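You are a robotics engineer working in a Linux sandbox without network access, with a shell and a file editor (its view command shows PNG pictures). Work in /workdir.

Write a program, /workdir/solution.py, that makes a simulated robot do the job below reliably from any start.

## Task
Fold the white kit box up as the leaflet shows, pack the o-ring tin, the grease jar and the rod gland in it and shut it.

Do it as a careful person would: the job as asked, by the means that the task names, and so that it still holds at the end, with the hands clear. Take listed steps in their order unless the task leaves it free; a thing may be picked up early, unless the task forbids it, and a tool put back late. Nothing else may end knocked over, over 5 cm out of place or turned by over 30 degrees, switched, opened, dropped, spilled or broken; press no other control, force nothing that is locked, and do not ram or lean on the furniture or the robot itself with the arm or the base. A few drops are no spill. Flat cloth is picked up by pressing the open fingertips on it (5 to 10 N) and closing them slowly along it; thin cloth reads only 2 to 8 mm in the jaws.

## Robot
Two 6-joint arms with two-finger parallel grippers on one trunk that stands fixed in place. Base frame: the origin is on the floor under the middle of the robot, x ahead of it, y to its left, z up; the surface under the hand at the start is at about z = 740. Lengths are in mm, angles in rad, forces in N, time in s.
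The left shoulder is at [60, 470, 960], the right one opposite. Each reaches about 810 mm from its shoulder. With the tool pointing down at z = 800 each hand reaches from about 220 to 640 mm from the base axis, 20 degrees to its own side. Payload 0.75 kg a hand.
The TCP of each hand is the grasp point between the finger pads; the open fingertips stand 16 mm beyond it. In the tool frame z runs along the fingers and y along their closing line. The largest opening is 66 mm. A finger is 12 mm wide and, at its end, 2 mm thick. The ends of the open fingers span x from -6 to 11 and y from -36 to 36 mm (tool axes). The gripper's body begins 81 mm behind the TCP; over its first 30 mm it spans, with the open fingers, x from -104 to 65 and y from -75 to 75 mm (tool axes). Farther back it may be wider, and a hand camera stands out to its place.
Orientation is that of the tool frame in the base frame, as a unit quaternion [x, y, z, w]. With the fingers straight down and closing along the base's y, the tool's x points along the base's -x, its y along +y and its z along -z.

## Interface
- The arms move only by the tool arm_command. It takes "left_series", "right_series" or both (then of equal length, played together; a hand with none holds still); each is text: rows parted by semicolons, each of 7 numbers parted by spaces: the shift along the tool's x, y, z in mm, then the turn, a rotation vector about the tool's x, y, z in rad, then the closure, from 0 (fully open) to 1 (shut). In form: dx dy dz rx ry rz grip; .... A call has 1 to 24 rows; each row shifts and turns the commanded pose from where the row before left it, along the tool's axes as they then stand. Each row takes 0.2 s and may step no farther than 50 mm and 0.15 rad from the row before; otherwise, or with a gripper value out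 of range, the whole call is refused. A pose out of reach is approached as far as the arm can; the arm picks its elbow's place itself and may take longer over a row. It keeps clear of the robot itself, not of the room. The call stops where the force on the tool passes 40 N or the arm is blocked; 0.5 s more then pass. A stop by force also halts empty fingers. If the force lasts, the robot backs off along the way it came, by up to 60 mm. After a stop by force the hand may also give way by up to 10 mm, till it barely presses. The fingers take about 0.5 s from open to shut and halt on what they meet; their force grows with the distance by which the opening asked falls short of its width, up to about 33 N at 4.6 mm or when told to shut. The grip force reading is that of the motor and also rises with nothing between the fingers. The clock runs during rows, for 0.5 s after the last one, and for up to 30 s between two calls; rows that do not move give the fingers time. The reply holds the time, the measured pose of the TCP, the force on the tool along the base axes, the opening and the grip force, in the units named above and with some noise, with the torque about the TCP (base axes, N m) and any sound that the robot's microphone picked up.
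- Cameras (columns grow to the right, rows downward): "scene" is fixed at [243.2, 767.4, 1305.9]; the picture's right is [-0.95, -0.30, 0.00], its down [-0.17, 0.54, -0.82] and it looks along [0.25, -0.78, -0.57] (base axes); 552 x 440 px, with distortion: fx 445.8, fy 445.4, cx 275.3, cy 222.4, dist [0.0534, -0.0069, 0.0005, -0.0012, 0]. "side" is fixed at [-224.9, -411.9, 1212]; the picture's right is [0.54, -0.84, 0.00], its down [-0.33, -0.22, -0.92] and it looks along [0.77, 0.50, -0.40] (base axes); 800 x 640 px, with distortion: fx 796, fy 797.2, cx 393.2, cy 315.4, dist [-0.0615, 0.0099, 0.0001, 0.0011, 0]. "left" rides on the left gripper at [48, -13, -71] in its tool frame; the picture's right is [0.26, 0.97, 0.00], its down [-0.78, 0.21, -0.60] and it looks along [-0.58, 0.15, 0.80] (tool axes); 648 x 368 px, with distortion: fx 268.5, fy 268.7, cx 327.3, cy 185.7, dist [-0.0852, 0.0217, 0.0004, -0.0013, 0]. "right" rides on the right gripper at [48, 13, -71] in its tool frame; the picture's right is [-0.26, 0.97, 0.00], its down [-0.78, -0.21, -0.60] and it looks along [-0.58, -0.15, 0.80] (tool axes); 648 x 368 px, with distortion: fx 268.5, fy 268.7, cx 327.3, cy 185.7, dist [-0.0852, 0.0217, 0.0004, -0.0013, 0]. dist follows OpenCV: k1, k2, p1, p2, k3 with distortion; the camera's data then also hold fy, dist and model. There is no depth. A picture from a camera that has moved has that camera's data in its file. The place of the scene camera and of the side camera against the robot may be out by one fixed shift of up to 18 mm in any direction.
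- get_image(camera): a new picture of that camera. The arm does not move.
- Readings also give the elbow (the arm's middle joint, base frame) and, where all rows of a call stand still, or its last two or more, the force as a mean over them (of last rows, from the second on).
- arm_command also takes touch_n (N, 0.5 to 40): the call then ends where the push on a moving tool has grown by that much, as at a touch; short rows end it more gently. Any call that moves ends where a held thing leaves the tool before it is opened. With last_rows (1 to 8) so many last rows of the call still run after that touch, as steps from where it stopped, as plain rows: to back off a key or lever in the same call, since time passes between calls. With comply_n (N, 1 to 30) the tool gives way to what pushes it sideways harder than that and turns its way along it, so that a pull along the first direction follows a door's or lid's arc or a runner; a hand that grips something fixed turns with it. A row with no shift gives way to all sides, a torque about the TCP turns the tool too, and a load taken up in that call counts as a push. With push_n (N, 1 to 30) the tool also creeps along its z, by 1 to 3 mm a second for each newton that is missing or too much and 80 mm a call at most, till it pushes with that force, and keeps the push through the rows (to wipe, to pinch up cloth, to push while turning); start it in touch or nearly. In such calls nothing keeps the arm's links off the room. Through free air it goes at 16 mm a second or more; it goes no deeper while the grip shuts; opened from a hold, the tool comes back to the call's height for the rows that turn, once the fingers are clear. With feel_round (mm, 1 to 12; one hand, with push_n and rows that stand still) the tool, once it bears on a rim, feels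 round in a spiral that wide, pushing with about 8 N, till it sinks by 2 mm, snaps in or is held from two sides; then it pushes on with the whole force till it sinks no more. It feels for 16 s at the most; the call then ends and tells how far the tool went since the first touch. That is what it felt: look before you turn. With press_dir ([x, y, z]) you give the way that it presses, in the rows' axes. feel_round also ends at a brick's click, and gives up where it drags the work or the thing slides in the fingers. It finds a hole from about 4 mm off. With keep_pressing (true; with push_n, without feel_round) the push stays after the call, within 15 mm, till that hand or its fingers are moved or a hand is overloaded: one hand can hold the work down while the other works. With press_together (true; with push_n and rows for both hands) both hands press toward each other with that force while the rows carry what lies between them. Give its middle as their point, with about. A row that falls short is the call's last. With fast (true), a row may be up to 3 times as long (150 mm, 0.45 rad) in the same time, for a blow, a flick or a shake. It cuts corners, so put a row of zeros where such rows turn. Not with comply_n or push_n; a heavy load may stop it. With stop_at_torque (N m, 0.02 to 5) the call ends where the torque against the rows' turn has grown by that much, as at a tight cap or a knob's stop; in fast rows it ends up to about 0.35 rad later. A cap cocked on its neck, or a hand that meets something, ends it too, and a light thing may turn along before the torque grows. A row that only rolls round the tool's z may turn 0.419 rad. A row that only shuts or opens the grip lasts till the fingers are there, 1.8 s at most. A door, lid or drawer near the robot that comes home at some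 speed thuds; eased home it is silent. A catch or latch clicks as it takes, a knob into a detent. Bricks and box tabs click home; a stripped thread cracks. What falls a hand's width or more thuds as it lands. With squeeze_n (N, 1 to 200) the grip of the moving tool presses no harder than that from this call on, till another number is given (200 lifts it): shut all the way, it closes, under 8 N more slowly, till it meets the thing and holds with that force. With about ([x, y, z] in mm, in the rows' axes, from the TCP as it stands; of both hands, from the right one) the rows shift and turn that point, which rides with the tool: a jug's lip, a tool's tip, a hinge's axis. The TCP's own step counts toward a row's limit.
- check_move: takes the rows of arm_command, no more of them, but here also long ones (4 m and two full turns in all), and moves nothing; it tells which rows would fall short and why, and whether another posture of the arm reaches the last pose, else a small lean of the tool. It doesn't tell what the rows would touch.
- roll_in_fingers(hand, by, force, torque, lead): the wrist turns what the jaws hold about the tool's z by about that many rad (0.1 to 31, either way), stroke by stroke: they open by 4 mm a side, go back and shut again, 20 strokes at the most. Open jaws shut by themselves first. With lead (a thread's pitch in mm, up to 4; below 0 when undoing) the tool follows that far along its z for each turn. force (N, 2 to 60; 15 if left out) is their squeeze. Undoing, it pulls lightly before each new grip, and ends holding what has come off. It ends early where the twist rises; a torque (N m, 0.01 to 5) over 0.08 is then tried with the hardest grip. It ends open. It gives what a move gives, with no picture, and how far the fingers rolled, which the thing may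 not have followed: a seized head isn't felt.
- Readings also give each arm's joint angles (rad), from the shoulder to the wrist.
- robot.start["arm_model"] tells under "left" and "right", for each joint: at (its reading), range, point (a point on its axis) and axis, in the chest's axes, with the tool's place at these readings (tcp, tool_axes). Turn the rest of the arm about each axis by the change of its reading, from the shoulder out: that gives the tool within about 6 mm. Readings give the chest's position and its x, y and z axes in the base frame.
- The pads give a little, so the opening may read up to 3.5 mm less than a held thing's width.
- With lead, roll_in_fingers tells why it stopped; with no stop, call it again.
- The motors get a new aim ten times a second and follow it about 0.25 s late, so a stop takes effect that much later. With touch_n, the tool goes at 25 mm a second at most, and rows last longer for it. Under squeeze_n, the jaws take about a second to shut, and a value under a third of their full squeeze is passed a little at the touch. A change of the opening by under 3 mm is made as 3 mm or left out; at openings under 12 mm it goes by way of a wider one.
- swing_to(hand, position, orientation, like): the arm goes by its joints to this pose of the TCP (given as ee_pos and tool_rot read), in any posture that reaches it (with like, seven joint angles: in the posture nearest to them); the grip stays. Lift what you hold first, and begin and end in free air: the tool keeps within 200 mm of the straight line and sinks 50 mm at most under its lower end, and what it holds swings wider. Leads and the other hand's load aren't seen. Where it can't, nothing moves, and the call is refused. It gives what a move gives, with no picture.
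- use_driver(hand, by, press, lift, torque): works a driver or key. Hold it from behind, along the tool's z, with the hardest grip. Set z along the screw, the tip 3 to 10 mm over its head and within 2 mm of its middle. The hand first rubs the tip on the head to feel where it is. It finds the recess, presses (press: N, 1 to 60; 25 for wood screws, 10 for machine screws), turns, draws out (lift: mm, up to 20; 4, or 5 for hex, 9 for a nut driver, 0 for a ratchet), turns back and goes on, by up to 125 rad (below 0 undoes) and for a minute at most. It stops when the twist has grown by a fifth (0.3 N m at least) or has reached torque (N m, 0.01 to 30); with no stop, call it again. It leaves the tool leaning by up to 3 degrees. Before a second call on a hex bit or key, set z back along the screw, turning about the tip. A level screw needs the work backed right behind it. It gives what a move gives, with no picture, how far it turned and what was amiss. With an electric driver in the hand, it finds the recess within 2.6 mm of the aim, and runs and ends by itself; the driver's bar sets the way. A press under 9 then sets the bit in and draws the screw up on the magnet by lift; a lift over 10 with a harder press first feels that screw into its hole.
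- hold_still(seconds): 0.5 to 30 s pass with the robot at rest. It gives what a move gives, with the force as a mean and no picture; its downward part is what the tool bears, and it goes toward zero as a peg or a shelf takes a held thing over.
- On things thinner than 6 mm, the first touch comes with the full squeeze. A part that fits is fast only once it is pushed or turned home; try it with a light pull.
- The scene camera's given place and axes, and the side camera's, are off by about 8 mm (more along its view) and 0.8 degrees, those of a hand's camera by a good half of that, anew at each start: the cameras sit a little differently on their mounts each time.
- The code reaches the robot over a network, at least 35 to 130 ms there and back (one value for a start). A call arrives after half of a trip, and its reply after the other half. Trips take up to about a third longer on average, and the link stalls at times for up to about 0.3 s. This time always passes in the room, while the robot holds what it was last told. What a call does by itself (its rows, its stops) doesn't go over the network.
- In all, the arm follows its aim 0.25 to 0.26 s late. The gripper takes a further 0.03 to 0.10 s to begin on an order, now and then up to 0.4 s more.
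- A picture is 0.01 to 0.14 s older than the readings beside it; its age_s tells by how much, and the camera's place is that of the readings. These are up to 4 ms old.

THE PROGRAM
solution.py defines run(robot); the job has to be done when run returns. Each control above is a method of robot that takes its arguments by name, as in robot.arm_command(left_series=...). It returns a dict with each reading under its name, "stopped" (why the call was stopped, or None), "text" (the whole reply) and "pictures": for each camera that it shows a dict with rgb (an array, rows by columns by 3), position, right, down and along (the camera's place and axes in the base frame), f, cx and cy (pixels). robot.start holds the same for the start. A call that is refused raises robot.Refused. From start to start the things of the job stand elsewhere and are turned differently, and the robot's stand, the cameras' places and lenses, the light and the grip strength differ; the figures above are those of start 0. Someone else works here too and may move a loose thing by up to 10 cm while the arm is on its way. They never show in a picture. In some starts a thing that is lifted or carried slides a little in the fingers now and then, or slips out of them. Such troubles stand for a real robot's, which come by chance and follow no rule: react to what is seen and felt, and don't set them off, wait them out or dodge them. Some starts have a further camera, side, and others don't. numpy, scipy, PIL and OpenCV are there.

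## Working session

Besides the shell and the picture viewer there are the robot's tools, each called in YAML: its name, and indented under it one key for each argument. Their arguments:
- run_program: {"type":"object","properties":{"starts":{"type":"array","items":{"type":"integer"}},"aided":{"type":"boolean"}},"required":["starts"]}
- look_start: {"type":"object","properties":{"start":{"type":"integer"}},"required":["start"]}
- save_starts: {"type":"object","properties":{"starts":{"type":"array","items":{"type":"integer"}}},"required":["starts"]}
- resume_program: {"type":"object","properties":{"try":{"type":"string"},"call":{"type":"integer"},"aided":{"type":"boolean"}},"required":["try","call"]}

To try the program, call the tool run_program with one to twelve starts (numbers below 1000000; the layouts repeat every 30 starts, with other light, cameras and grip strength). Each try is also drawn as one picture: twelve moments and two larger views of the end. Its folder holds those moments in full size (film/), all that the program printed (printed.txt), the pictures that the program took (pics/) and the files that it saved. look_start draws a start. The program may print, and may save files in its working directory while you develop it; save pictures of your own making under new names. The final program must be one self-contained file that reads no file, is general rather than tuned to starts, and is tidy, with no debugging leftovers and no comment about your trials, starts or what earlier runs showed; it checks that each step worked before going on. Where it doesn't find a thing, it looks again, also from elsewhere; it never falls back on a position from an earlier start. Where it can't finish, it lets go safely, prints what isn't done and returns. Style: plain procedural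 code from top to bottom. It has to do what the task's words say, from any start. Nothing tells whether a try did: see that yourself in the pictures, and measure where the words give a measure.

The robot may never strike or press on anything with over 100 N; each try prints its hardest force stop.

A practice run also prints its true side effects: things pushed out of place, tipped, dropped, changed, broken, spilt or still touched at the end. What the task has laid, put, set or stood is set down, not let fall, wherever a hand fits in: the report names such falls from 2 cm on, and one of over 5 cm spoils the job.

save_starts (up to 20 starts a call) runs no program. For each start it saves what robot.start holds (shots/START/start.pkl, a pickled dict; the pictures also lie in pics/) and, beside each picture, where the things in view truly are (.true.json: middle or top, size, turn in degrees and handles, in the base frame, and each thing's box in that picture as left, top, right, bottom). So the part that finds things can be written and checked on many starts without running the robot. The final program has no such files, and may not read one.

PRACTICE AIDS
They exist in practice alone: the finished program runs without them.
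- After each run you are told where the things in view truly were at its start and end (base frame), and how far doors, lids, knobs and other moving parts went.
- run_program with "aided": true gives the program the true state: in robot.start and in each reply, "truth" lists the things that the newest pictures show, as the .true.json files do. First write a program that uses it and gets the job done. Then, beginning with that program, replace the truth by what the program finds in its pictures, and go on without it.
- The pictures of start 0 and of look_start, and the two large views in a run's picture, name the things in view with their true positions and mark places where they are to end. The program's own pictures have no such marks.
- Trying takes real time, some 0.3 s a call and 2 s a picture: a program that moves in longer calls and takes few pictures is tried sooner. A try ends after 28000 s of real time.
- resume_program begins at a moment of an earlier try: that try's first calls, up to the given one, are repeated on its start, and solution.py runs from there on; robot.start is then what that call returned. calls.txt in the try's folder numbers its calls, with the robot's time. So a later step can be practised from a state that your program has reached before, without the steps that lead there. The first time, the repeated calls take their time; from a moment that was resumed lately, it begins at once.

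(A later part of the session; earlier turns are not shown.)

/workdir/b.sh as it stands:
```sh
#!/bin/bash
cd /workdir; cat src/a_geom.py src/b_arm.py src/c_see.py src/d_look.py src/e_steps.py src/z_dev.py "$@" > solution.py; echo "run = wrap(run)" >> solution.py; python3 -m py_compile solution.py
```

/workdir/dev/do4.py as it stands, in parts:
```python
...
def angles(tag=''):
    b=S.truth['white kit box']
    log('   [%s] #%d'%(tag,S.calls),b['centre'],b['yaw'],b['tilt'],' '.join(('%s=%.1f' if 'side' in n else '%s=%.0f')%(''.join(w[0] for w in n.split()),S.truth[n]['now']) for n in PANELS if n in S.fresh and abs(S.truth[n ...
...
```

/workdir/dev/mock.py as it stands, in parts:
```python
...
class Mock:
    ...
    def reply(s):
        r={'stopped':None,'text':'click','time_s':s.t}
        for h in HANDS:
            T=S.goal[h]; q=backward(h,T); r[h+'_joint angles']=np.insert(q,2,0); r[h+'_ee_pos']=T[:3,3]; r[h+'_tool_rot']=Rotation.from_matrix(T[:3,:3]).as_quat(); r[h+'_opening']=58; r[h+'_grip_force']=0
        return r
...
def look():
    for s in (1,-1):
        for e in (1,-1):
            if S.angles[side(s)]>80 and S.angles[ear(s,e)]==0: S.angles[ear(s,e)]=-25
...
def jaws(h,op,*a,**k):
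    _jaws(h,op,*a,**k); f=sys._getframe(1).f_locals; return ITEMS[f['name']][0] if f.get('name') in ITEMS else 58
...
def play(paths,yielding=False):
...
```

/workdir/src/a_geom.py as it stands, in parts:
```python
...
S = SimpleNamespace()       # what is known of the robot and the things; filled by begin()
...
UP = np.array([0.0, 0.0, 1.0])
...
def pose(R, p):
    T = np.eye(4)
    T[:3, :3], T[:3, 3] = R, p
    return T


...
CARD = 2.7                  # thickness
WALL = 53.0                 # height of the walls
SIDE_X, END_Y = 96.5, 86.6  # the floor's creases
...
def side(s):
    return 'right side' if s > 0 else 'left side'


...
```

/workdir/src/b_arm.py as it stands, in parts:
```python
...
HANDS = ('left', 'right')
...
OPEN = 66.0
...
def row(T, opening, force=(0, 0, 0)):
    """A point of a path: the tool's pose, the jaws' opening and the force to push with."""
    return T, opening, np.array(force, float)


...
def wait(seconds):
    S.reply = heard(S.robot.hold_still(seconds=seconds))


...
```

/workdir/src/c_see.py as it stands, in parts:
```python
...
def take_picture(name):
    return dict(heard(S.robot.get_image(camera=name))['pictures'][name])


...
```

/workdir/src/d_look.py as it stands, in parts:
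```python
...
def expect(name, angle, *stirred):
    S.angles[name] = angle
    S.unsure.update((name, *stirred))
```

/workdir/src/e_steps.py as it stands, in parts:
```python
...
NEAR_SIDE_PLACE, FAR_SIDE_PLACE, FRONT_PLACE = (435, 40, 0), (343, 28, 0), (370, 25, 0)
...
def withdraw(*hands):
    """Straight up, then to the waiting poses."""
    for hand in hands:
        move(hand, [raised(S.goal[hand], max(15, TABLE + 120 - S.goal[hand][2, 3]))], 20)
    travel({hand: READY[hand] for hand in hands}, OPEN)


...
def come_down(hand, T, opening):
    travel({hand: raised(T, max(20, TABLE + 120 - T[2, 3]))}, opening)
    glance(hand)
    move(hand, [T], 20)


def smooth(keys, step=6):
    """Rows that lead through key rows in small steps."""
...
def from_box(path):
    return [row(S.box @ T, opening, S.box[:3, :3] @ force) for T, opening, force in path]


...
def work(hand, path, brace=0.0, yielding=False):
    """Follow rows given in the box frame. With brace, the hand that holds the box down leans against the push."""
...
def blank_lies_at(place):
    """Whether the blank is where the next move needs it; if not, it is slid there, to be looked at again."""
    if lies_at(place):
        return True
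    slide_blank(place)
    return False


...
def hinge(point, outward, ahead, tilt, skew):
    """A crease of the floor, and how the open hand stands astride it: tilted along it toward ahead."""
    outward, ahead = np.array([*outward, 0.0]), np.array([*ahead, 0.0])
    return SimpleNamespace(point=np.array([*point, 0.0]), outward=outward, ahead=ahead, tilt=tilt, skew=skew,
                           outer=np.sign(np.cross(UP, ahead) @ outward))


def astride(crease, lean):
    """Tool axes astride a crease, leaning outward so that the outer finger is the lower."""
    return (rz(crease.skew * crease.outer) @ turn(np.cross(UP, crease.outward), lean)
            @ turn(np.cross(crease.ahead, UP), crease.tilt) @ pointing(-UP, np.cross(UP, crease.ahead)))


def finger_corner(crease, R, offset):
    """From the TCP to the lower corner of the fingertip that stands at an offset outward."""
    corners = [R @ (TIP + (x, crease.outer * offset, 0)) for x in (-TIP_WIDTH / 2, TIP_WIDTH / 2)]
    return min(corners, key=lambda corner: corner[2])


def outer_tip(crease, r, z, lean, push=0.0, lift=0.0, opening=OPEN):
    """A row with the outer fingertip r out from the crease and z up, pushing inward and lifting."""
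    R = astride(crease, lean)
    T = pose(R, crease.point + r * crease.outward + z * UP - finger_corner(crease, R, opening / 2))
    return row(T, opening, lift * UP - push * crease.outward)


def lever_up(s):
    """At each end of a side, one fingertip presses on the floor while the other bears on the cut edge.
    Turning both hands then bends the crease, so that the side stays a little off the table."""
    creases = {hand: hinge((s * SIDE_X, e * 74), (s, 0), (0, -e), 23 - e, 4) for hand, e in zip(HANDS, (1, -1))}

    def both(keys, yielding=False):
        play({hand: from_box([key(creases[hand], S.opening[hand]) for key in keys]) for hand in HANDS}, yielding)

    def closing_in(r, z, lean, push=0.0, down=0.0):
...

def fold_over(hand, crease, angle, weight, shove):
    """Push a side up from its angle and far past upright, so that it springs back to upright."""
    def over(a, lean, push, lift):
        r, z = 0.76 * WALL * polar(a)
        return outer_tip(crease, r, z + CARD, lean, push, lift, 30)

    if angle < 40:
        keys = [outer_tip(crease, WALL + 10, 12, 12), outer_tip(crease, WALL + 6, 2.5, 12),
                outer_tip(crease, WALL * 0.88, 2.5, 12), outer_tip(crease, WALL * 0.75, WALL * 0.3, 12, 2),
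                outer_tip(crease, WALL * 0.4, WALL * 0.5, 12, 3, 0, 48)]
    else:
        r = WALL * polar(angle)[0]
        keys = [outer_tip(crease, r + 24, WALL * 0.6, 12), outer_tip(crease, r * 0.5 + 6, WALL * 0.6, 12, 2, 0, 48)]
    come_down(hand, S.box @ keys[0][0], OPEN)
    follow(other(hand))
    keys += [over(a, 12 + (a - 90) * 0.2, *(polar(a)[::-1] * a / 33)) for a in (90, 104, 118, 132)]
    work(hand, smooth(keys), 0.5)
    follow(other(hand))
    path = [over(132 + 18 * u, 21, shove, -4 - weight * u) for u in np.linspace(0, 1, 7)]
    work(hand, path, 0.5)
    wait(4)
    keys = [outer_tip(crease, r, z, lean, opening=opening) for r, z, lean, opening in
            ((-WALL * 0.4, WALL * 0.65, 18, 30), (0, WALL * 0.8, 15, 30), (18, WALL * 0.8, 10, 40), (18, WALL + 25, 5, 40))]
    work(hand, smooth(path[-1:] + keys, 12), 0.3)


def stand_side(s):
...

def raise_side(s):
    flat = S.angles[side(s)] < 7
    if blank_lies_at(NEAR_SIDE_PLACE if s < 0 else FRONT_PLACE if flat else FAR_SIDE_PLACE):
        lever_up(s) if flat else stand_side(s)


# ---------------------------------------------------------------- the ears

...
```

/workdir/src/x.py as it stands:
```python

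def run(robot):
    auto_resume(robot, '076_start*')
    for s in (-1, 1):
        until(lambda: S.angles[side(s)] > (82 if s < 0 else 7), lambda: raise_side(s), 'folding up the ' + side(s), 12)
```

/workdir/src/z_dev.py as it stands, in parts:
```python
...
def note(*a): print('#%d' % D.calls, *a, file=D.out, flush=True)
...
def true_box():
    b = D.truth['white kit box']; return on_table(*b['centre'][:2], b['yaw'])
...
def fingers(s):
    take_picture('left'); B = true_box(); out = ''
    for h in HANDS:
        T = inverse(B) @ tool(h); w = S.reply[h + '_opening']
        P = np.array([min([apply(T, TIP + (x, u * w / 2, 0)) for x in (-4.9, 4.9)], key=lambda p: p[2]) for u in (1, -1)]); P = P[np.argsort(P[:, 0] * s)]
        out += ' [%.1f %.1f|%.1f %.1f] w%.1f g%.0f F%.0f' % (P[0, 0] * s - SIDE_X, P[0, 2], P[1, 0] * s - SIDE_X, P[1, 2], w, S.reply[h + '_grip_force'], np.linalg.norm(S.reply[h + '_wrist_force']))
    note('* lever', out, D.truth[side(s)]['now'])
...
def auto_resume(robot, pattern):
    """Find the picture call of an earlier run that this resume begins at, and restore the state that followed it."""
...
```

```bash
cd /workdir && cat > lv.sh <<'E'
#!/bin/bash
for f in /workdir/runs/$1/log.txt; do echo == $f; grep -E "${2:-\* (truth|print|lever)|>>}" $f | sed 's/ o(.*//; s/\* truth //; s/, 74[12].0//; s/\.0\([] ,]\)/\1/g; s/ [rl][fb]e=-[0-9]*//g' | cut -c1-${3:-140}; done
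E
chmod +x lv.sh; ./lv.sh 077_start8
```

```text
== /workdir/runs/077_start8/log.txt
#121 * lever 5 [55.1, 55.4] [3.8, 4.6]
#123 * lever  [0.3 2.9|51.8 10.6] w52.2 g6 F20 [0.7 2.9|52.5 10.8] w52.6 g7 F20 9.9
#125 * lever 13 [50.8, 50.8] [11.8, 11.8]
#127 * lever  [1.2 3.3|35.2 23.4] w39.6 g0 F18 [2.4 3.6|37.6 24.5] w41 g0 F20 0.1
#129 * lever {'left': 41.3, 'right': 39.5}
#138 look [437, 44] -4 0 
#153 look [437, 43] -1 0 
#162 * lever 5 [55.4, 55.4] [5, 4.8]
#164 * lever  [1.5 2.9|42.3 9] w41.4 g1 F15 [1.7 2.7|42.1 9.2] w41 g0 F20 0.1
#166 * lever 13 [41, 41] [0.1, 0]
#168 * lever  [0.8 3.8|35.6 24] w40.3 g0 F17 [1.2 3.5|35.4 24] w40 g0 F21 0.1
#170 * lever {'left': 42, 'right': 42.0}
#179 look [441, 44] -1 0 
#188 * lever 5 [55.4, 55.4] [5.2, 4]
#190 * lever  [0.9 2.8|51.9 10.6] w51.8 g6 F21 [1.4 2.7|51.7 10.7] w51.1 g7 F23 10.0
#192 * lever 13 [50.8, 50.8] [11.8, 11.4]
#194 * lever  [2.6 3.3|36.9 23.8] w40 g0 F17 [2.2 3.4|36.4 24] w40 g0 F19 0.1
#196 * lever {'left': 41.7, 'right': 41.3}
#205 look [443, 44] -1 0 
#214 * lever 5 [54.7, 54.4] [3.6, 4]
#216 * lever  [0.8 3.1|51.8 10.9] w51.8 g7 F21 [1 2.5|51.3 10.2] w51.1 g5 F22 10.0
#218 * lever 13 [51.1, 50.8] [10.8, 12.3]
#220 * lever  [2.2 3.1|36.6 23.4] w40 g0 F17 [1 3.4|36.2 24.3] w41 g0 F19 0.1
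#222 * lever {'left': 41.7, 'right': 39.9}
#231 look [446, 44] -1 0 
#240 * lever 5 [54.7, 54] [4.4, 4.1]
#242 * lever  [0.5 3.0|51.2 10.8] w51.5 g4 F19 [1.9 2.8|52.1 10.9] w51.1 g7 F24 10.6
#244 * lever 13 [49.7, 50.8] [13.1, 12.4]
#246 * lever  [1.8 3.3|36.1 23.7] w40 g0 F17 [1.9 3.4|35.8 23.8] w39.6 g0 F17 5.1
#248 * lever {'left': 41.3, 'right': 41.3}
#257 look [449, 44] -1 0 ls=6
#272 look [434, 39] -1 0 ls=6
#281 * lever 5 [55.1, 55.4] [4.5, 5.4]
#283 * lever  [0.4 2.5|51.2 10.4] w51.5 g4 F21 [1.5 3.0|50.6 11] w50 g13 F22 18.9
#285 * lever 13 [50.8, 50] [11.5, 13]
#287 * lever  [0.1 3.7|42.8 28.9] w49.7 g12 F25 [0.6 4.4|42.8 29.5] w49.3 g11 F28 40.8
#289 * lever {'left': 49.6, 'right': 49.2}
#298 look [440, 38] -1 0 ls=19
#317 look [438, 42] -1 0 ls=90
#332 look [376, 26] -1 0 ls=89
#341 * lever 5 [53.3, 48.2] [6.9, 5.8]
#343 * lever  [-0.8 2.6|51.4 10] w52.9 g6 F23 [5.6 3.4|52.3 9.9] w47.2 g2 F24 10.5
#345 * lever 13 [40, 39.6] [0, 0]
#347 * lever  [4.6 3.6|38.7 23.6] w39.6 g0 F9 [8.3 3.9|41.5 23.5] w38.5 g0 F13 0.1
#349 * lever {'left': 41.3, 'right': 40.6}
#358 look [360, 28] -2 0 ls=89
#367 * lever 5 [54.7, 47.9] [5.5, 6.4]
#369 * lever  [-1.8 2.6|52.1 10.2] w54.7 g4 F23 [4.8 3.5|51.7 10.2] w47.5 g5 F22 10.9
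#371 * lever 13 [39.2, 38.9] [0.1, 0.1]
#372 >> ["left hand out of reach, approached as far as the arm can: row 6 (row 6: the arm can't take that pose from this posture; short by 4
#372 * print folding up the right side: a pose is out of reach; trying again
#384 look [314, 12] -2 0 ls=89
#399 look [370, 26] 0 0 ls=89
#408 * lever 5 [53.3, 46.8] [6.9, 6.8]
#410 * lever  [-0.3 2.4|51.9 9.8] w52.9 g6 F21 [7.1 3.5|52.7 9.8] w46.1 g4 F23 10.6
#412 * lever 13 [47.9, 45.7] [10.2, 12.8]
#413 >> ["left hand out of reach, approached as far as the arm can: row 6 (row 6: the arm can't take that pose from this posture; short by 3
#413 * print folding up the right side: a pose is out of reach; trying again
#425 look [323, 7] 0 0 ls=89
#440 look [371, 25] 0 0 ls=89
#449 * lever 5 [51.1, 48.6] [6.1, 6.2]
#451 * lever  [1.2 2.4|51.3 9.9] w50.8 g6 F23 [5.5 3.6|52.9 10.2] w47.9 g5 F23 10.9
#453 * lever 13 [45.7, 47.5] [10.5, 12.7]
#455 * lever  [7.3 3.5|40.9 23.1] w38.9 g0 F9 [7.6 4.0|42.1 24.1] w40 g0 F14 0.1
#457 * lever {'left': 40.6, 'right': 41.3}
#466 look [355, 26] 0 0 rs=2 ls=89
#481 look [369, 26] 0 0 rs=2 ls=89
#490 * lever 5 [52.6, 50.4] [6.8, 6.7]
#492 * lever  [-0.2 2.3|51.3 9.7] w52.2 g6 F22 [3.3 3.0|52.7 10.1] w50 g5 F23 12.9
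#494 * lever 13 [48.6, 49] [11.7, 10.4]
#495 >> ["left hand out of reach, approached as far as the arm can: row 6 (row 6: the arm can't take that pose from this posture; short by 3
#495 * print folding up the right side: a pose is out of reach; trying again
#497 >> ["left hand out of reach, approached as far as the arm can: row 1 (row 1: the arm can't take that pose from this posture; short by 0
#497 * print drawing back: a pose is out of reach
#498 >> ["left hand out of reach, approached as far as the arm can: row 1 (row 1: the arm can't take that pose from this posture; short by 1
#498 * print drawing back: a pose is out of reach
#510 look [346, 20] -3 0 rs=12 ls=88
```

```bash
cd /workdir && python3 - <<'E'
s=open('src/e_steps.py').read()
old=s[s.index("def lever_up(s):"):s.index("def fold_over(")]
new='''def prise_side(s):
    """The helper presses one fingertip on the floor, takes the side's cut edge with the other, and tilts.
    The hand gets a finger behind the raised edge and bends the crease, so that the side stays off the table."""
    hand, helper = ('right', 'left') if s < 0 else ('left', 'right')
    ends = {h: hinge((s * SIDE_X, e * 74), (s, 0), (0, -e), 23 - e, 4) for h, e in zip(HANDS, (1, -1))}
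    crease, lever = ends[hand], ends[helper]

    def levering(angle, opening, effort=1.0, z=0.0, r=WALL - 3):
        R = astride(lever, 2.3 - angle)
        T = pose(R, lever.point + (r - OPEN) * lever.outward + (CARD + z) * UP - finger_corner(lever, R, -OPEN / 2))
        return row(T, opening, -effort * (13 * UP + 2 * lever.outward))

    come_down(hand, S.box @ outer_tip(crease, WALL + 8, 12, 15)[0], OPEN)
    come_down(helper, S.box @ outer_tip(lever, WALL + 6, 12, 6)[0], OPEN)
    work(hand, [outer_tip(crease, WALL + 8, z, 15, 0, -down) for z, down in ((7, 0), (3, 0), (0, 1), (0, 1))])
    work(helper, [outer_tip(lever, WALL + r, z, lean, push, -down) for r, z, lean, push, down in (
        (6, 7, 6, 0, 0), (6, 3, 6, 0, 0), (6, 0, 6, 0, 1), (6, 0, 6, 0, 2), (3, 0, 6, 2, 2), (0, 0, 6, 2, 2), (-3, 0, 6, 2, 2),
        (-3, 0, 6, 2, 2), (-3, 0, 4, 2, 2), (-3, 0, 2.3, 2, 4), (-3, 0, 2.3, 2, 8), (-3, 0, 2.3, 2, 13), (-3, 0, 2.3, 2, 13))])
    jaws(helper, 50, 1, squeeze_n=6)
    fingers(s)
    expect(side(s), 24)
    waiting = outer_tip(crease, WALL + 6, 0, 15, 0, -1)
    keys = [waiting] + [outer_tip(crease, r, z, 15, 3) for r, z in ((49, 0), (46, 9), (39, 20), (30, 27))]
    play({helper: from_box([levering(a, 50) for a in (1, 3, 5, 7)]), hand: from_box([waiting])}, True)
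    fingers(s)
    play({helper: from_box([levering(7, 50)] * 6 + [levering(7, OPEN)]), hand: from_box(smooth(keys, 3))}, True)
    fingers(s)
    wait(2)
    work(hand, smooth(keys[-1:] + [outer_tip(crease, WALL + 10, 30, 15)]), yielding=True)
    work(helper, [levering(7, OPEN, effort, z, r) for effort, z, r in ((0.5, 0, 50), (0, 0, 50), (0, 6, 52), (0, 12, 60))], yielding=True)
    jaws(helper, OPEN, 1, squeeze_n=200)
    withdraw(*HANDS)


'''
s=s.replace(old,new)
old=s[s.index("def raise_side(s):"):s.index("# ---------------------------------------------------------------- the ears")]
new='''def raise_side(s):
    if blank_lies_at(NEAR_SIDE_PLACE if s < 0 else FAR_SIDE_PLACE):
        prise_side(s) if S.angles[side(s)] < 9 else stand_side(s)


'''
s=s.replace(old,new)
open('src/e_steps.py','w').write(s)
E
./b.sh src/y_truth.py src/x.py; sed -n 1,200p dev/mock.py | head -80
```

```text
import sys,pickle,json,glob,traceback
from scipy.spatial import cKDTree, ConvexHull
for f in sorted(glob.glob('/workdir/src/[a-e]_*.py')): exec(open(f).read())
np.set_printoptions(precision=0,suppress=True,linewidth=200)
BODY=[((-32,32),(-75,75),(-92,-81)),((-108,-55),(-25,25),(-138,-92)),((-60,-25),(-18,18),(-135,-110)),((28,65),(-22,22),(-92,-66)),((-28,28),(-32,32),(-225,-92))]
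def corners(b): return np.array([[x,y,z] for x in b[0] for y in b[1] for z in b[2]],float)
def fingerhull(s): return np.array([(x,s*yy,z) for x,yy,z in[(-2.1,0,16),(7.7,0,16),(7.7,2,16),(-2.1,2,16),(-27,6,-50),(23,6,-50),(23,28,-50),(-27,28,-50),(-22,5,-81),(20,5,-81),(20,28,-81),(-22,28,-81)]])
def surf(V,st):
    out=[]
    for t in ConvexHull(V).simplices:
        a,b,c=V[t]; n=int(max(np.linalg.norm(a-b),np.linalg.norm(a-c),np.linalg.norm(c-b))/st)+1
        out+=[a+(b-a)*i/n+(c-a)*j/n for i in range(n+1) for j in range(n+1-i)]
    P=np.array(out); return P[np.unique(np.round(P/st),axis=0,return_index=True)[1]]
BP=np.vstack([surf(corners(b),14) for b in BODY]); FP={s:surf(fingerhull(s),10) for s in(1,-1)}
def handpts(T,op): return apply(T,np.vstack([BP]+[FP[s]+[0,s*op/2,0] for s in(1,-1)]))
GR={}
for n,(_,_,_,P) in PANELS.items():
    G=np.stack(np.meshgrid(np.arange(P[:,0].min(),P[:,0].max()+.1,6),np.arange(P[:,1].min(),P[:,1].max()+.1,6)),-1).reshape(-1,2)
    G=G[[cv2.pointPolygonTest(P.astype(np.float32),tuple(map(float,g)),False)>=0 for g in G]]; GR[n]=np.c_[G,np.full(len(G),1.35)]
def boxpts(): return np.vstack([apply(S.box@panel_pose(n,S.angles),G) for n,G in GR.items()])
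def plate(P): return np.linalg.norm(np.maximum(np.c_[P[:,0]-180,np.maximum(P[:,2]-833,783-P[:,2])],0),axis=1).min()
def leaflet(P): return ((630+(P[:,2]-740)*0.36-P[:,0])*0.94).min()
class Mock:
    t=0
    def reply(s):
        r={'stopped':None,'text':'click','time_s':s.t}
        for h in HANDS:
            T=S.goal[h]; q=backward(h,T); r[h+'_joint angles']=np.insert(q,2,0); r[h+'_ee_pos']=T[:3,3]; r[h+'_tool_rot']=Rotation.from_matrix(T[:3,:3]).as_quat(); r[h+'_opening']=58; r[h+'_grip_force']=0
        return r
    def arm_command(s,**k):
        for a,v in k.items():
            if a.endswith('series'):
                R=np.array([[float(x) for x in r.split()] for r in v.split(';')]); assert len(R)<=24 and np.linalg.norm(R[:,:3],axis=1).max()<=50 and np.linalg.norm(R[:,3:6],axis=1).max()<=.15 and R[:,6].min()>=0 and R[:,6].max()<=1,R; n=len(R)
        s.t+=.2*n+.6; return s.reply()
    def hold_still(s,seconds): s.t+=seconds; return s.reply()
def note(*a): pass
def peek(*a): pass
SQ = 11
def checkpoint(n): pass
def look():
    for s in (1,-1):
        for e in (1,-1):
            if S.angles[side(s)]>80 and S.angles[ear(s,e)]==0: S.angles[ear(s,e)]=-25
def glance(h): pass
def find_items(): pass
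def find_item_below(n): pass
def learn_from_blank(h): pass
def box_doubt(): return [1,1,1]
def bare_table(name, point): return float(point[1] > -290 and point[0] > 330 and point[0] < 575)
def pinch(*a): jaws(a[0],0)
_jaws=jaws
def jaws(h,op,*a,**k):
    _jaws(h,op,*a,**k); f=sys._getframe(1).f_locals; return ITEMS[f['name']][0] if f.get('name') in ITEMS else 58
def survey():
    travel(READY); calibrate(COARSE_VIEWS)
_play=play; STAT={}
def play(paths,yielding=False):
    who=[f.name for f in traceback.extract_stack()[:-1] if f.name not in('work','until','<lambda>','run','<module>')]; tr=who[-1]=='travel'; who='/'.join(who[1:] or who)
    KB=cKDTree(boxpts()) if tr else None
    for h,p in paths.items():
        o=other(h); po=paths.get(o,[row(S.goal[o],S.opening[o])]); m={}; Q=np.degrees([backward(h,S.goal[h])]+[backward(h,T) for T,_,_ in p])
        m['d']=580-max(stretch(h,T) for T,_,_ in p); m['q5']=min(Q[:,4].min()-12,124-Q[:,4].max()); m['q46']=170-abs(Q[:,[3,5]]).max(); m['jump']=20-abs(np.diff(Q,axis=0)).max(); m['q2']=min(68-Q[:,1].max(),Q[:,1].min()+100)
        for i in list(range(0,len(p),2))+[len(p)-1]:
            P=handpts(*p[i][:2]); up=lambda k,v:m.__setitem__(k,min(m.get(k,1e9),v))
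            up('plate',plate(P)-15); up('leaf',leaflet(P)-15); up('hand',cKDTree(handpts(*po[min(i,len(po)-1)][:2])).query(P[::2],distance_upper_bound=80)[0].min()-25)
            if tr: up('box',KB.query(P,distance_upper_bound=60)[0].min()-15)
            if not any(w in who for w in('pick_up','put_down')):
                for n,c in S.items.items():
                    if not in_box(n): up('item',np.hypot(np.maximum(np.linalg.norm(P[:,:2]-c[:2],axis=1)-ITEMS[n][0]/2,0),np.maximum(P[:,2]-764,0)).min()-8)
        for k,v in m.items():
            if v<0: STAT.setdefault((who,h[0],k),{})[CUR]=min(v,STAT.get((who,h[0],k),{}).get(CUR,0))
    _play(paths,yielding)
_park=park
def park(n):
    a=S.items[n].copy(); t=best_grip(n); _park(n); print('   park',n,a[:2],S.items[n][:2],np.round(t))
_begin=begin
def begin(r):
    _begin(r); S.box=on_table(*TR['white kit box']['centre'][:2],TR['white kit box']['yaw']); S.items={n:np.array([*TR[n]['centre'][:2],740.]) for n in ITEMS}
for CUR in [int(a) for a in sys.argv[1:]] or range(30):
    TR={t['name']:t for f in glob.glob(f'/workdir/shots/{CUR}/pics/*.true.json') for t in json.load(open(f))['things']}
```

```bash
cd /workdir && python3 - <<'E'
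s=open('src/e_steps.py').read()
old=s[s.index("    waiting = outer_tip(crease, WALL + 6, 0, 15, 0, -1)"):s.index("    wait(2)\n    work(hand, smooth(keys[-1:] + [outer_tip(crease, WALL + 10, 30, 15)])")]
new='''    closing = [outer_tip(crease, r, 0, 15, push, -1) for r, push in ((59, 0),) * 3 + ((56, 1), (53, 2), (50, 3), (49, 3))]
    play({helper: from_box([levering(a, 50) for a in (1, 3, 5, 7)]), hand: from_box(closing)}, True)
    fingers(s)
    keys = closing[-1:] + [outer_tip(crease, r, z, 15, 3) for r, z in ((46, 9), (39, 20), (30, 27))]
    play({helper: from_box([levering(7, OPEN)]), hand: from_box(smooth(keys, 3))}, True)
    fingers(s)
'''
s=s.replace(old,new)
open('src/e_steps.py','w').write(s)
s=open('dev/mock.py').read()
s=s.replace("SQ = 11","def fingers(s): pass")
open('dev/mock.py','w').write(s)
E
./b.sh src/y_truth.py src/x.py; python3 dev/mock.py 8 2>&1 | tail -30
```

```text
8
   park o-ring tin [ 472. -109.] [ 455. -262.] [41.  8.]
The box is folded, packed and shut.
   t 928.6000000000009
raise_side/prise_side r q5 {8: -1}
raise_side/stand_side/hold_down/come_down/move r q5 {8: -1}
raise_side/stand_side/hold_down r q5 {8: -2}
raise_side/stand_side/fold_over r q5 {8: -2}
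raise_side/stand_side/withdraw/move r q5 {8: -2}
turn_ear r d {8: -2}
fold_front_wall/stand_front_wall r hand {8: -1}
fold_front_wall/break_wall_top r jump {8: -12}
fold_front_wall/break_wall_top r hand {8: -7}
fold_front_wall/break_wall_top l hand {8: -7}
fold_front_wall/roll_inner_wall r hand {8: -2}
```

resume_program:
  try: "076_start8"
  call: 112
  aided: true

```text
start 8: the program crashed; ended at 584 s after 252 calls; force stops 0; side effects: none; picture: runs/078_start8/film.png
truly, at the start (base frame, mm): white kit box middle [415.0, 178.0, 741.0], turned -48.0 degrees; o-ring tin middle [472.0, -109.0, 751.0], turned 42.0 degrees; white kit box inside top [416.0, 179.0, 743.0], turned -48.0 degrees; grease jar middle [559.0, -280.0, 752.0], turned 83.0 degrees; rod gland middle [349.0, -245.0, 751.0], turned 161.0 degrees; white kit box front wall middle [331.0, 102.0, 741.0], turned to -0.0 degrees (shut 90.0, open 0.0); white kit box wall top middle [309.0, 82.0, 741.0], turned to -0.0 degrees (shut 90.0, open 0.0); white kit box inner wall middle [287.0, 62.0, 741.0], turned to -0.0 degrees (shut 90.0, open 0.0); white kit box right front ear middle [414.0, 11.0, 741.0], turned to -0.0 degrees (shut 90.0, open 0.0); white kit box left front ear middle [249.0, 194.0, 741.0], turned to -0.0 degrees (shut 90.0, open 0.0); white kit box right side middle [498.0, 87.0, 741.0], turned to 0.0 degrees (shut 90.0, open 0.0); white kit box left side middle [332.0, 269.0, 741.0], turned to 0.0 degrees (shut 90.0, open 0.0); white kit box back wall middle [499.0, 254.0, 741.0], turned to -0.0 degrees (shut 90.0, open 0.0); white kit box right back ear middle [581.0, 162.0, 741.0], turned to 0.0 degrees (shut 90.0, open 0.0); white kit box left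 back ear middle [416.0, 345.0, 741.0], turned to 0.0 degrees (shut 90.0, open 0.0); white kit box lid middle [579.0, 327.0, 741.0], turned to 0.0 degrees (shut 90.0, open 0.0)
truly, at the end (base frame, mm): white kit box middle [434.0, 41.0, 741.0], turned 0.0 degrees; o-ring tin middle [455.0, -263.0, 751.0], turned 28.0 degrees; white kit box inside top [434.0, 43.0, 743.0], turned 0.0 degrees; grease jar middle [559.0, -280.0, 752.0], turned 83.0 degrees; rod gland middle [349.0, -245.0, 751.0], turned 161.0 degrees; white kit box left front ear middle [312.0, -72.0, 742.0], turned to 0.0 degrees (shut 90.0, open 0.0); white kit box left lid wing middle [320.0, 265.0, 742.0], turned to 0.3 degrees (shut 90.0, open 0.0); white kit box inner wall middle [435.0, -131.0, 741.0], turned to 0.1 degrees (shut 90.0, open 0.0); white kit box wall top middle [435.0, -102.0, 742.0], turned to -0.1 degrees (shut 90.0, open 0.0); white kit box lid flap middle [432.0, 366.0, 742.0], turned to 0.3 degrees (shut 90.0, open 0.0); white kit box lid middle [433.0, 262.0, 741.0], turned to -0.0 degrees (shut 90.0, open 0.0); white kit box front wall middle [435.0, -72.0, 742.0], turned to 0.0 degrees (shut 90.0, open 0.0); white kit box left back ear middle [311.0, 153.0, 742.0], turned to 0.2 degrees (shut 90.0, open 0.0); white kit box left side middle [311.0, 40.0, 742.0], turned to 1.2 degrees (shut 90.0, open 0.0); white kit box back wall middle [434.0, 154.0, 741.0], turned to 0.0 degrees (shut 90.0, open 0.0); white kit box right lid wing middle [546.0, 266.0, 742.0], turned to 0.2 degrees (shut 90.0, open 0.0)
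truly, parts that move: white kit box front wall turns from 90 (shut) to 0 (open) degrees: -0 at the start, -0 to 0.2 on the way, 0 at the end; white kit box wall top turns from 90 (shut) to 0 (open) degrees: -0 at the start, -0.1 to -0 on the way, -0.1 at the end; white kit box inner wall turns from 90 (shut) to 0 (open) degrees: -0 at the start, -0 to 0.1 on the way, 0.1 at the end; white kit box right front ear turns from 90 (shut) to 0 (open) degrees: -0 at the start, -0 to 0.2 on the way, 0.2 at the end; white kit box left front ear turns from 90 (shut) to 0 (open) degrees: -0 at the start, -0 to -0 on the way, 0 at the end; white kit box right side turns from 90 (shut) to 0 (open) degrees: 0 at the start, 0 to 0.3 on the way, 0.2 at the end; white kit box left side turns from 90 (shut) to 0 (open) degrees: 0 at the start, 0 to 8.3 on the way, 1.2 at the end; white kit box back wall turns from 90 (shut) to 0 (open) degrees: -0 at the start, -0.1 to 0.3 on the way, 0 at the end
Traceback (most recent call last):
  File "solution.py", line 1471, in run
    try: main(Spy(robot))
         ~~~~^^^^^^^^^^^^
  File "solution.py", line 1537, in run
    until(lambda: S.angles[side(s)] > (82 if s < 0 else 7), lambda: raise_side(s), 'folding up the ' + side(s), 12)
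    ~~~~~^^^^^^^^^^^^^^^^^^^^^^^^^^^^^^^^^^^^^^^^^^^^^^^^^^^^^^^^^^^^^^^^^^^^^^^^^^^^^^^^^^^^^^^^^^^^^^^^^^^^^^^^^^
  File "solution.py", line 629, in until
    raise GiveUp(what)
<run_path>.GiveUp: folding up the left side
```

```bash
cd /workdir && ./lv.sh 078_start8
```

```text
== /workdir/runs/078_start8/log.txt
#122 * lever  [-9.1 2.5|51.9 0.3] w61.2 g6 F20 [2.5 17.6|66 0.4] w65.9 g0 F14 0.1
#124 * lever  [-8.5 2.5|51.7 6.6] w60.5 g5 F18 [-14 17.4|49.5 0.3] w65.9 g0 F18 7.0
#126 * lever  [-7.7 2.4|57.1 7.3] w65.2 g0 F20 [-32.1 47.6|31.3 30.3] w65.9 g0 F9 1.6
#136 look [442, 48] -3 0 
#146 * lever  [-8.7 2.7|51.6 0.3] w60.5 g6 F20 [1.8 17.3|65.3 0.3] w65.9 g0 F11 0.8
#148 * lever  [-8.4 2.5|51.4 6.6] w60.1 g5 F20 [-13.8 17.0|49.7 0.3] w65.9 g0 F16 7.7
#150 * lever  [-8 2.4|56.7 7.3] w65.2 g0 F21 [-33.3 46.4|30.2 29.1] w65.9 g0 F10 1.6
#160 look [450, 51] -3 0 
#175 look [434, 42] -1 0 
#185 * lever  [-11.6 2.7|52.7 0.3] w64.4 g4 F19 [1.6 17.5|65 0.3] w65.9 g0 F13 0.7
#187 * lever  [-9.7 2.9|52.6 7.5] w62.6 g8 F19 [-13.5 17.2|50 0.2] w65.9 g0 F14 8.0
#189 * lever  [-10.6 2.9|54 8] w65.2 g0 F21 [-31.6 46.8|31.9 29.2] w65.9 g0 F9 1.5
#199 look [441, 47] 0 0 
#209 * lever  [-11.9 2.5|52 0.2] w64.1 g4 F20 [1.7 17.2|65.2 0.2] w65.9 g0 F14 0.8
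#211 * lever  [-8.2 2.7|52 7.3] w60.5 g10 F20 [-14.4 17.1|49.1 0.4] w65.9 g0 F14 8.3
#213 * lever  [-7.4 2.6|57.4 7.6] w65.2 g0 F20 [-31.9 46.7|31.4 28.9] w65.9 g0 F10 1.6
#223 look [448, 52] 0 0 
#238 look [434, 40] 0 0 
#248 * lever  [-12 2.7|51.9 0.4] w64.1 g4 F21 [0.8 17.0|64.4 0.1] w65.9 g0 F12 0.8
#250 * lever  [-9.2 2.7|52.4 7] w61.9 g6 F22 [-13.7 17.3|49.8 0.4] w65.9 g0 F17 8.0
#252 * lever  [-10.3 2.7|54.4 7.5] w65.2 g0 F22 [-31.6 47.1|31.9 29.5] w65.9 g0 F9 1.5
#262 look [441, 47] 1 0 
#272 * lever  [-11 2.8|52.5 0.6] w63.7 g6 F18 [2.4 17.1|65.9 0.2] w65.9 g0 F15 0.6
#274 * lever  [-10.7 2.8|52.3 7.5] w63.4 g4 F24 [-13.5 17.1|50 0.3] w65.9 g0 F18 8.1
#276 * lever  [-10.4 2.9|54.2 7.9] w65.2 g0 F23 [-31.8 46.9|31.8 29.8] w65.9 g0 F9 1.5
#286 look [447, 53] 2 0 
#301 look [438, 42] 0 0 
#311 * lever  [-12 2.6|52.2 0.3] w64.4 g5 F20 [0.8 17.3|64.2 0] w65.9 g0 F15 0.6
#313 * lever  [-8.2 2.6|52.3 7.2] w60.8 g10 F21 [-14.3 17.6|49.1 0.4] w65.9 g0 F15 8.1
#315 * lever  [-8.9 2.5|55.7 7.5] w65.2 g0 F21 [-30.3 47.2|33.1 29.4] w65.9 g0 F10 1.6
#325 look [445, 46] 1 0 
#335 * lever  [-8.4 2.7|52.3 0.5] w60.8 g7 F21 [-1.3 17.0|62.2 0.1] w65.9 g0 F15 0.9
#337 * lever  [-7.9 2.7|52.3 7.2] w60.5 g5 F21 [-13.4 17.2|50 0.4] w65.9 g0 F15 8.3
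#339 * lever  [-7.6 2.6|57.2 7.5] w65.2 g0 F20 [-31.7 46.8|31.7 29.4] w65.9 g0 F10 1.7
#349 look [452, 52] 1 0 
#364 look [434, 41] 0 0 
```

```bash
cd /workdir && python3 - <<'E'
s=open('src/e_steps.py').read()
old=s[s.index("def prise_side(s):"):s.index("def fold_over(")]
new='''def lever_up(s):
    """At each end of a side, one fingertip presses on the floor while the other bears on the cut edge.
    Turning both hands then bends the crease, so that the side stays a little off the table."""
    creases = {hand: hinge((s * SIDE_X, e * 74), (s, 0), (0, -e), 23 - e, 4) for hand, e in zip(HANDS, (1, -1))}

    def closing_in(keys):
        play({hand: from_box([outer_tip(crease, WALL + r, z, lean, push, -down) for r, z, lean, push, down in keys])
              for hand, crease in creases.items()})

    def levering(keys):
        paths = {hand: [] for hand in HANDS}
        for hand, crease in creases.items():
            for angle, z, effort in keys:
                R = astride(crease, 2.3 - angle)
                T = pose(R, crease.point + (-15 * s, 0, CARD + z) - finger_corner(crease, R, -OPEN / 2))
                paths[hand] += from_box([row(T, S.opening[hand], -effort * (13 * UP + crease.outward))])
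        play(paths, True)

    for hand in HANDS:
        come_down(hand, S.box @ outer_tip(creases[hand], WALL + 6, 12, 6)[0], OPEN)
    closing_in([(6, z, 6, 0, down) for z, down in ((7, 0), (3, 0), (0, 1), (0, 2))]
               + [(r, 0, 6, 2, 2) for r in (3, 0, -2, -2)]
               + [(-2, 0, lean, 2, down) for lean, down in ((4, 2), (2.3, 4), (2.3, 8), (2.3, 13), (2.3, 13))])
    for hand in HANDS:
        jaws(hand, 48, 1, squeeze_n=6)
    fingers(s)
    expect(side(s), 14)
    levering([(angle, 0, 1) for angle in np.linspace(1, 15, 6)])
    fingers(s)
    levering([(angle, 0, 1) for angle in np.linspace(18, 30, 5)])
    fingers(s)
    wait(2)
    fingers(s)
    levering([(30, 0, effort) for effort in (0.8, 0.6, 0.4)])
    S.opening.update({hand: min(OPEN, S.reply[hand + '_opening'] + 1) for hand in HANDS})
    levering([(30, z, 0) for z in (0, 5, 12)])
    for hand in HANDS:
        jaws(hand, OPEN, 1, squeeze_n=200)
    withdraw(*HANDS)


'''
s=s.replace(old,new)
old=s[s.index("def raise_side(s):"):s.index("# ---------------------------------------------------------------- the ears")]
new='''def raise_side(s):
    flat = S.angles[side(s)] < 8
    if blank_lies_at(NEAR_SIDE_PLACE if s < 0 else FRONT_PLACE if flat else FAR_SIDE_PLACE):
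        lever_up(s) if flat else stand_side(s)


'''
s=s.replace(old,new)
open('src/e_steps.py','w').write(s)
s=open('src/x.py').read().replace(', 12)',', 5)').replace('else 7','else 8')
open('src/x.py','w').write(s)
E
./b.sh src/y_truth.py src/x.py
```

```text
(no output)
```

resume_program:
  try: "076_start8"
  call: 112
  aided: true

```text
start 8: the program crashed; ended at 375 s after 119 calls; force stops 0; side effects: none; picture: runs/079_start8/film.png
truly, at the start (base frame, mm): white kit box middle [415.0, 178.0, 741.0], turned -48.0 degrees; o-ring tin middle [472.0, -109.0, 751.0], turned 42.0 degrees; white kit box inside top [416.0, 179.0, 743.0], turned -48.0 degrees; grease jar middle [559.0, -280.0, 752.0], turned 83.0 degrees; rod gland middle [349.0, -245.0, 751.0], turned 161.0 degrees; white kit box front wall middle [331.0, 102.0, 741.0], turned to -0.0 degrees (shut 90.0, open 0.0); white kit box wall top middle [309.0, 82.0, 741.0], turned to -0.0 degrees (shut 90.0, open 0.0); white kit box inner wall middle [287.0, 62.0, 741.0], turned to -0.0 degrees (shut 90.0, open 0.0); white kit box right front ear middle [414.0, 11.0, 741.0], turned to -0.0 degrees (shut 90.0, open 0.0); white kit box left front ear middle [249.0, 194.0, 741.0], turned to -0.0 degrees (shut 90.0, open 0.0); white kit box right side middle [498.0, 87.0, 741.0], turned to 0.0 degrees (shut 90.0, open 0.0); white kit box left side middle [332.0, 269.0, 741.0], turned to 0.0 degrees (shut 90.0, open 0.0); white kit box back wall middle [499.0, 254.0, 741.0], turned to -0.0 degrees (shut 90.0, open 0.0); white kit box right back ear middle [581.0, 162.0, 741.0], turned to 0.0 degrees (shut 90.0, open 0.0); white kit box left back ear middle [416.0, 345.0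, 741.0], turned to 0.0 degrees (shut 90.0, open 0.0); white kit box lid middle [579.0, 327.0, 741.0], turned to 0.0 degrees (shut 90.0, open 0.0)
truly, at the end (base frame, mm): white kit box middle [440.0, 42.0, 742.0], turned -2.0 degrees; o-ring tin middle [455.0, -263.0, 751.0], turned 28.0 degrees; white kit box inside top [440.0, 43.0, 743.0], turned -2.0 degrees; grease jar middle [559.0, -280.0, 752.0], turned 83.0 degrees; rod gland middle [349.0, -245.0, 751.0], turned 161.0 degrees; white kit box left front ear middle [314.0, -67.0, 742.0], turned to 0.0 degrees (shut 90.0, open 0.0); white kit box left lid wing middle [334.0, 270.0, 742.0], turned to 0.2 degrees (shut 90.0, open 0.0); white kit box inner wall middle [435.0, -131.0, 742.0], turned to 0.1 degrees (shut 90.0, open 0.0); white kit box wall top middle [436.0, -101.0, 742.0], turned to -0.1 degrees (shut 90.0, open 0.0); white kit box lid flap middle [450.0, 366.0, 742.0], turned to 0.3 degrees (shut 90.0, open 0.0); white kit box lid middle [447.0, 263.0, 741.0], turned to 0.0 degrees (shut 90.0, open 0.0); white kit box front wall middle [437.0, -72.0, 742.0], turned to 0.0 degrees (shut 90.0, open 0.0); white kit box left back ear middle [321.0, 158.0, 742.0], turned to 0.3 degrees (shut 90.0, open 0.0); white kit box left side middle [317.0, 45.0, 742.0], turned to 1.2 degrees (shut 90.0, open 0.0); white kit box back wall middle [444.0, 155.0, 742.0], turned to -0.0 degrees (shut 90.0, open 0.0); white kit box right lid wing middle [560.0, 263.0, 742.0], turned to 0.3 degrees (shut 90.0, open 0.0)
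truly, parts that move: white kit box front wall turns from 90 (shut) to 0 (open) degrees: -0 at the start, -0 to 0.1 on the way, 0 at the end; white kit box wall top turns from 90 (shut) to 0 (open) degrees: -0 at the start, -0.2 to -0 on the way, -0.1 at the end; white kit box inner wall turns from 90 (shut) to 0 (open) degrees: -0 at the start, -0 to 0.2 on the way, 0.1 at the end; white kit box right front ear turns from 90 (shut) to 0 (open) degrees: -0 at the start, -0 to 0.1 on the way, 0.1 at the end; white kit box left front ear turns from 90 (shut) to 0 (open) degrees: -0 at the start, -0 to -0 on the way, 0 at the end; white kit box right side turns from 90 (shut) to 0 (open) degrees: 0 at the start, 0 to 0.2 on the way, 0.2 at the end; white kit box left side turns from 90 (shut) to 0 (open) degrees: 0 at the start, 0 to 1.5 on the way, 1.2 at the end; white kit box back wall turns from 90 (shut) to 0 (open) degrees: -0 at the start, -0 to 0.1 on the way, -0 at the end
Traceback (most recent call last):
  File "solution.py", line 1479, in run
    try: main(Spy(robot))
         ~~~~^^^^^^^^^^^^
  File "solution.py", line 1545, in run
    until(lambda: S.angles[side(s)] > (82 if s < 0 else 8), lambda: raise_side(s), 'folding up the ' + side(s), 5)
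    ~~~~~^^^^^^^^^^^^^^^^^^^^^^^^^^^^^^^^^^^^^^^^^^^^^^^^^^^^^^^^^^^^^^^^^^^^^^^^^^^^^^^^^^^^^^^^^^^^^^^^^^^^^^^^^
  File "solution.py", line 629, in until
    raise GiveUp(what)
<run_path>.GiveUp: folding up the left side
```

```bash
cd /workdir && ./lv.sh 079_start8
```

```text
== /workdir/runs/079_start8/log.txt
#122 * lever  [-9 2.4|51.7 0.3] w60.8 g6 F19 [-9.2 2.1|52.5 0.1] w61.9 g4 F16 0.2
#124 * lever  [-4.9 2.8|43.9 12.8] w50 g1 F13 [-0.1 3.0|46.1 13.1] w47.5 g0 F18 0.8
#126 * lever  [-4.2 3.7|37.5 24.8] w46.8 g0 F16 [-2.1 3.9|39.3 25.5] w46.8 g0 F18 0.8
#128 * lever  [-4.2 3.6|37 24.8] w46.4 g0 F15 [-2.1 3.9|39.2 25.6] w46.8 g0 F16 0.8
#138 look [438, 44] -3 0 
#148 * lever  [-7.9 2.5|52.7 0.4] w60.8 g7 F21 [-11 2.3|53 0.1] w64.1 g5 F19 0.6
#150 * lever  [-4.5 3.1|42.9 13.1] w48.6 g0 F16 [-7.4 3.3|40.4 13.6] w49 g0 F16 0.5
#152 * lever  [-4.7 3.7|38.1 25.4] w48.2 g0 F16 [-7.6 4.2|35.8 26] w48.6 g0 F16 0.5
#154 * lever  [-4.8 3.6|38 25.5] w48.2 g0 F14 [-7.4 4.3|35.5 26.1] w48.2 g0 F14 0.5
#164 look [440, 44] -3 0 
#174 * lever  [-9.3 2.5|51.7 0.3] w61.2 g5 F20 [-8.8 2.2|52.6 0] w61.6 g5 F18 0.4
#176 * lever  [-4.5 2.9|44 13] w49.7 g1 F14 [-0.9 3.1|45 13.1] w47.2 g0 F18 0.8
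#178 * lever  [-5 3.4|38.6 25.5] w49 g0 F15 [-1.1 3.9|39.9 25.4] w46.4 g0 F19 0.7
#180 * lever  [-5 3.3|38.5 25.6] w49 g0 F15 [-1.3 4.0|39.7 25.6] w46.4 g0 F19 0.7
#190 look [443, 44] -3 0 
#200 * lever  [-8.6 2.4|52 0.2] w60.8 g7 F19 [-10 2.2|53.5 0.1] w63.7 g4 F19 0.6
#202 * lever  [-4.5 3.1|43.6 13.1] w49.3 g0 F15 [-0.6 2.8|45.7 12.7] w47.5 g0 F17 1.5
#204 * lever  [-4.3 3.7|39.3 25.7] w49 g0 F15 [-1.8 3.9|39.6 25.4] w46.8 g0 F18 1.4
#206 * lever  [-4.1 3.7|39.1 25.8] w48.6 g0 F15 [-2 3.9|39.4 25.5] w46.8 g0 F18 1.4
#216 look [447, 44] -3 0 
#231 look [440, 42] -2 0 
```

```bash
cd /workdir && python3 - <<'E'
s=open('src/e_steps.py').read()
old=s[s.index("def lever_up(s):"):s.index("def fold_over(")]
new='''def lever_up(s, hand='left', top=30, squeeze=6, push=2, down=13, y=74, tilt=22):
    """One fingertip presses on the floor while the other bears on the side's cut edge.
    Turning the hand then bends the crease, so that the side stays a little off the table."""
    e = 1 if hand == 'left' else -1
    crease = hinge((s * SIDE_X, e * y), (s, 0), (0, -e), tilt, 4)

    def levering(angle, z=0.0, effort=1.0):
        R = astride(crease, 2.3 - angle)
        T = pose(R, crease.point + (-16 * s, 0, CARD + z) - finger_corner(crease, R, -OPEN / 2))
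        return row(T, S.opening[hand], -effort * (down * UP + push * crease.outward))

    come_down(hand, S.box @ outer_tip(crease, WALL + 6, 12, 6)[0], OPEN)
    work(hand, [outer_tip(crease, WALL + 6, z, 6, 0, -down) for z, down in ((7, 0), (3, 0), (0, 1), (0, 2))]
         + [outer_tip(crease, WALL + r, 0, 6, 2, -2) for r in (3, 0, -3, -3)]
         + [outer_tip(crease, WALL - 3, 0, lean, 2, -down) for lean, down in ((4, 2), (2.3, 4), (2.3, 8), (2.3, down), (2.3, down))])
    jaws(hand, 50, 1, squeeze_n=squeeze)
    fingers(s, hand)
    expect(side(s), 14)
    work(hand, [levering(angle) for angle in np.arange(1, 10, 2)], yielding=True)
    fingers(s, hand)
    if top > 10:
        work(hand, [levering(angle) for angle in np.arange(11, 20, 2)], yielding=True)
        fingers(s, hand)
        work(hand, [levering(angle) for angle in np.linspace(21, top, 6)], yielding=True)
        fingers(s, hand)
        wait(2)
    work(hand, [levering(top, 0, effort) for effort in (0.8, 0.6, 0.4)], yielding=True)
    S.opening[hand] = min(OPEN, S.reply[hand + '_opening'] + 1)
    work(hand, [levering(top, z, 0) for z in (0, 5, 12)], yielding=True)
    jaws(hand, OPEN, 1, squeeze_n=200)
    withdraw(hand)


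'''
s=s.replace(old,new)
open('src/e_steps.py','w').write(s)
s=open('src/z_dev.py').read()
s=s.replace("def fingers(s):\n    take_picture('left'); B = true_box(); out = ''\n    for h in HANDS:","def fingers(s, hand):\n    take_picture(hand); B = true_box(); out = hand\n    for h in (hand,):")
open('src/z_dev.py','w').write(s)
E
sed -i 's/def fingers(s): pass/def fingers(*a): pass/' dev/mock.py
cat > src/x.py <<'E'

def run(robot):
    auto_resume(robot, '076_start*')
    for a in (('left', 9, 6, 2), ('right', 9, 6, 2), ('left', 9, 6, 0), ('right', 9, 6, 0), ('left', 9, 9, 1), ('right', 9, 9, 1), ('left', 9, 4, 1), ('right', 9, 4, 1), ('left', 30, 6, 2)):
        note('* lever test', a); lever_up(-1, *a); look()
E
./b.sh src/y_truth.py src/x.py
```

```text
(no output)
```

resume_program:
  try: "076_start8"
  call: 112
  aided: true

```text
start 8: the program ran to its end; ended at 410 s after 149 calls; force stops 0; side effects: none; picture: runs/080_start8/film.png
truly, at the start (base frame, mm): white kit box middle [415.0, 178.0, 741.0], turned -48.0 degrees; o-ring tin middle [472.0, -109.0, 751.0], turned 42.0 degrees; white kit box inside top [416.0, 179.0, 743.0], turned -48.0 degrees; grease jar middle [559.0, -280.0, 752.0], turned 83.0 degrees; rod gland middle [349.0, -245.0, 751.0], turned 161.0 degrees; white kit box front wall middle [331.0, 102.0, 741.0], turned to -0.0 degrees (shut 90.0, open 0.0); white kit box wall top middle [309.0, 82.0, 741.0], turned to -0.0 degrees (shut 90.0, open 0.0); white kit box inner wall middle [287.0, 62.0, 741.0], turned to -0.0 degrees (shut 90.0, open 0.0); white kit box right front ear middle [414.0, 11.0, 741.0], turned to -0.0 degrees (shut 90.0, open 0.0); white kit box left front ear middle [249.0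, 194.0, 741.0], turned to -0.0 degrees (shut 90.0, open 0.0); white kit box right side middle [498.0, 87.0, 741.0], turned to 0.0 degrees (shut 90.0, open 0.0); white kit box left side middle [332.0, 269.0, 741.0], turned to 0.0 degrees (shut 90.0, open 0.0); white kit box back wall middle [499.0, 254.0, 741.0], turned to -0.0 degrees (shut 90.0, open 0.0); white kit box right back ear middle [581.0, 162.0, 741.0], turned to 0.0 degrees (shut 90.0, open 0.0); white kit box left back ear middle [416.0, 345.0, 741.0], turned to 0.0 degrees (shut 90.0, open 0.0); white kit box lid middle [579.0, 327.0, 741.0], turned to 0.0 degrees (shut 90.0, open 0.0)
truly, at the end (base frame, mm): white kit box middle [442.0, 54.0, 741.0], turned -1.0 degrees; o-ring tin middle [455.0, -263.0, 751.0], turned 28.0 degrees; white kit box inside top [442.0, 55.0, 743.0], turned -1.0 degrees; grease jar middle [559.0, -280.0, 752.0], turned 83.0 degrees; rod gland middle [349.0, -245.0, 751.0], turned 161.0 degrees; white kit box left front ear middle [317.0, -56.0, 742.0], turned to 0.0 degrees (shut 90.0, open 0.0); white kit box left lid wing middle [334.0, 281.0, 742.0], turned to 0.2 degrees (shut 90.0, open 0.0); white kit box inner wall middle [438.0, -119.0, 742.0], turned to 0.1 degrees (shut 90.0, open 0.0); white kit box wall top middle [439.0, -89.0, 742.0], turned to -0.1 degrees (shut 90.0, open 0.0); white kit box lid middle [447.0, 275.0, 741.0], turned to -0.0 degrees (shut 90.0, open 0.0); white kit box lid flap middle [449.0, 378.0, 742.0], turned to 0.2 degrees (shut 90.0, open 0.0); white kit box left back ear middle [321.0, 169.0, 742.0], turned to 0.3 degrees (shut 90.0, open 0.0); white kit box front wall middle [440.0, -60.0, 742.0], turned to 0.1 degrees (shut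 90.0, open 0.0); white kit box back wall middle [444.0, 167.0, 741.0], turned to -0.0 degrees (shut 90.0, open 0.0); white kit box left side middle [319.0, 56.0, 742.0], turned to 0.1 degrees (shut 90.0, open 0.0); white kit box right lid wing middle [559.0, 276.0, 742.0], turned to 0.3 degrees (shut 90.0, open 0.0)
truly, parts that move: white kit box front wall turns from 90 (shut) to 0 (open) degrees: -0 at the start, -0 to 0.2 on the way, 0.1 at the end; white kit box wall top turns from 90 (shut) to 0 (open) degrees: -0 at the start, -0.1 to -0 on the way, -0.1 at the end; white kit box inner wall turns from 90 (shut) to 0 (open) degrees: -0 at the start, -0 to 0.1 on the way, 0.1 at the end; white kit box right front ear turns from 90 (shut) to 0 (open) degrees: -0 at the start, -0 to 0.2 on the way, 0.2 at the end; white kit box left front ear turns from 90 (shut) to 0 (open) degrees: -0 at the start, -0 to 0.1 on the way, 0 at the end; white kit box right side turns from 90 (shut) to 0 (open) degrees: 0 at the start, 0 to 0.2 on the way, 0.2 at the end; white kit box left side turns from 90 (shut) to 0 (open) degrees: 0 at the start, -0.2 to 10.8 on the way, 0.1 at the end; white kit box back wall turns from 90 (shut) to 0 (open) degrees: -0 at the start, -0 to 0.1 on the way, -0 at the end
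```

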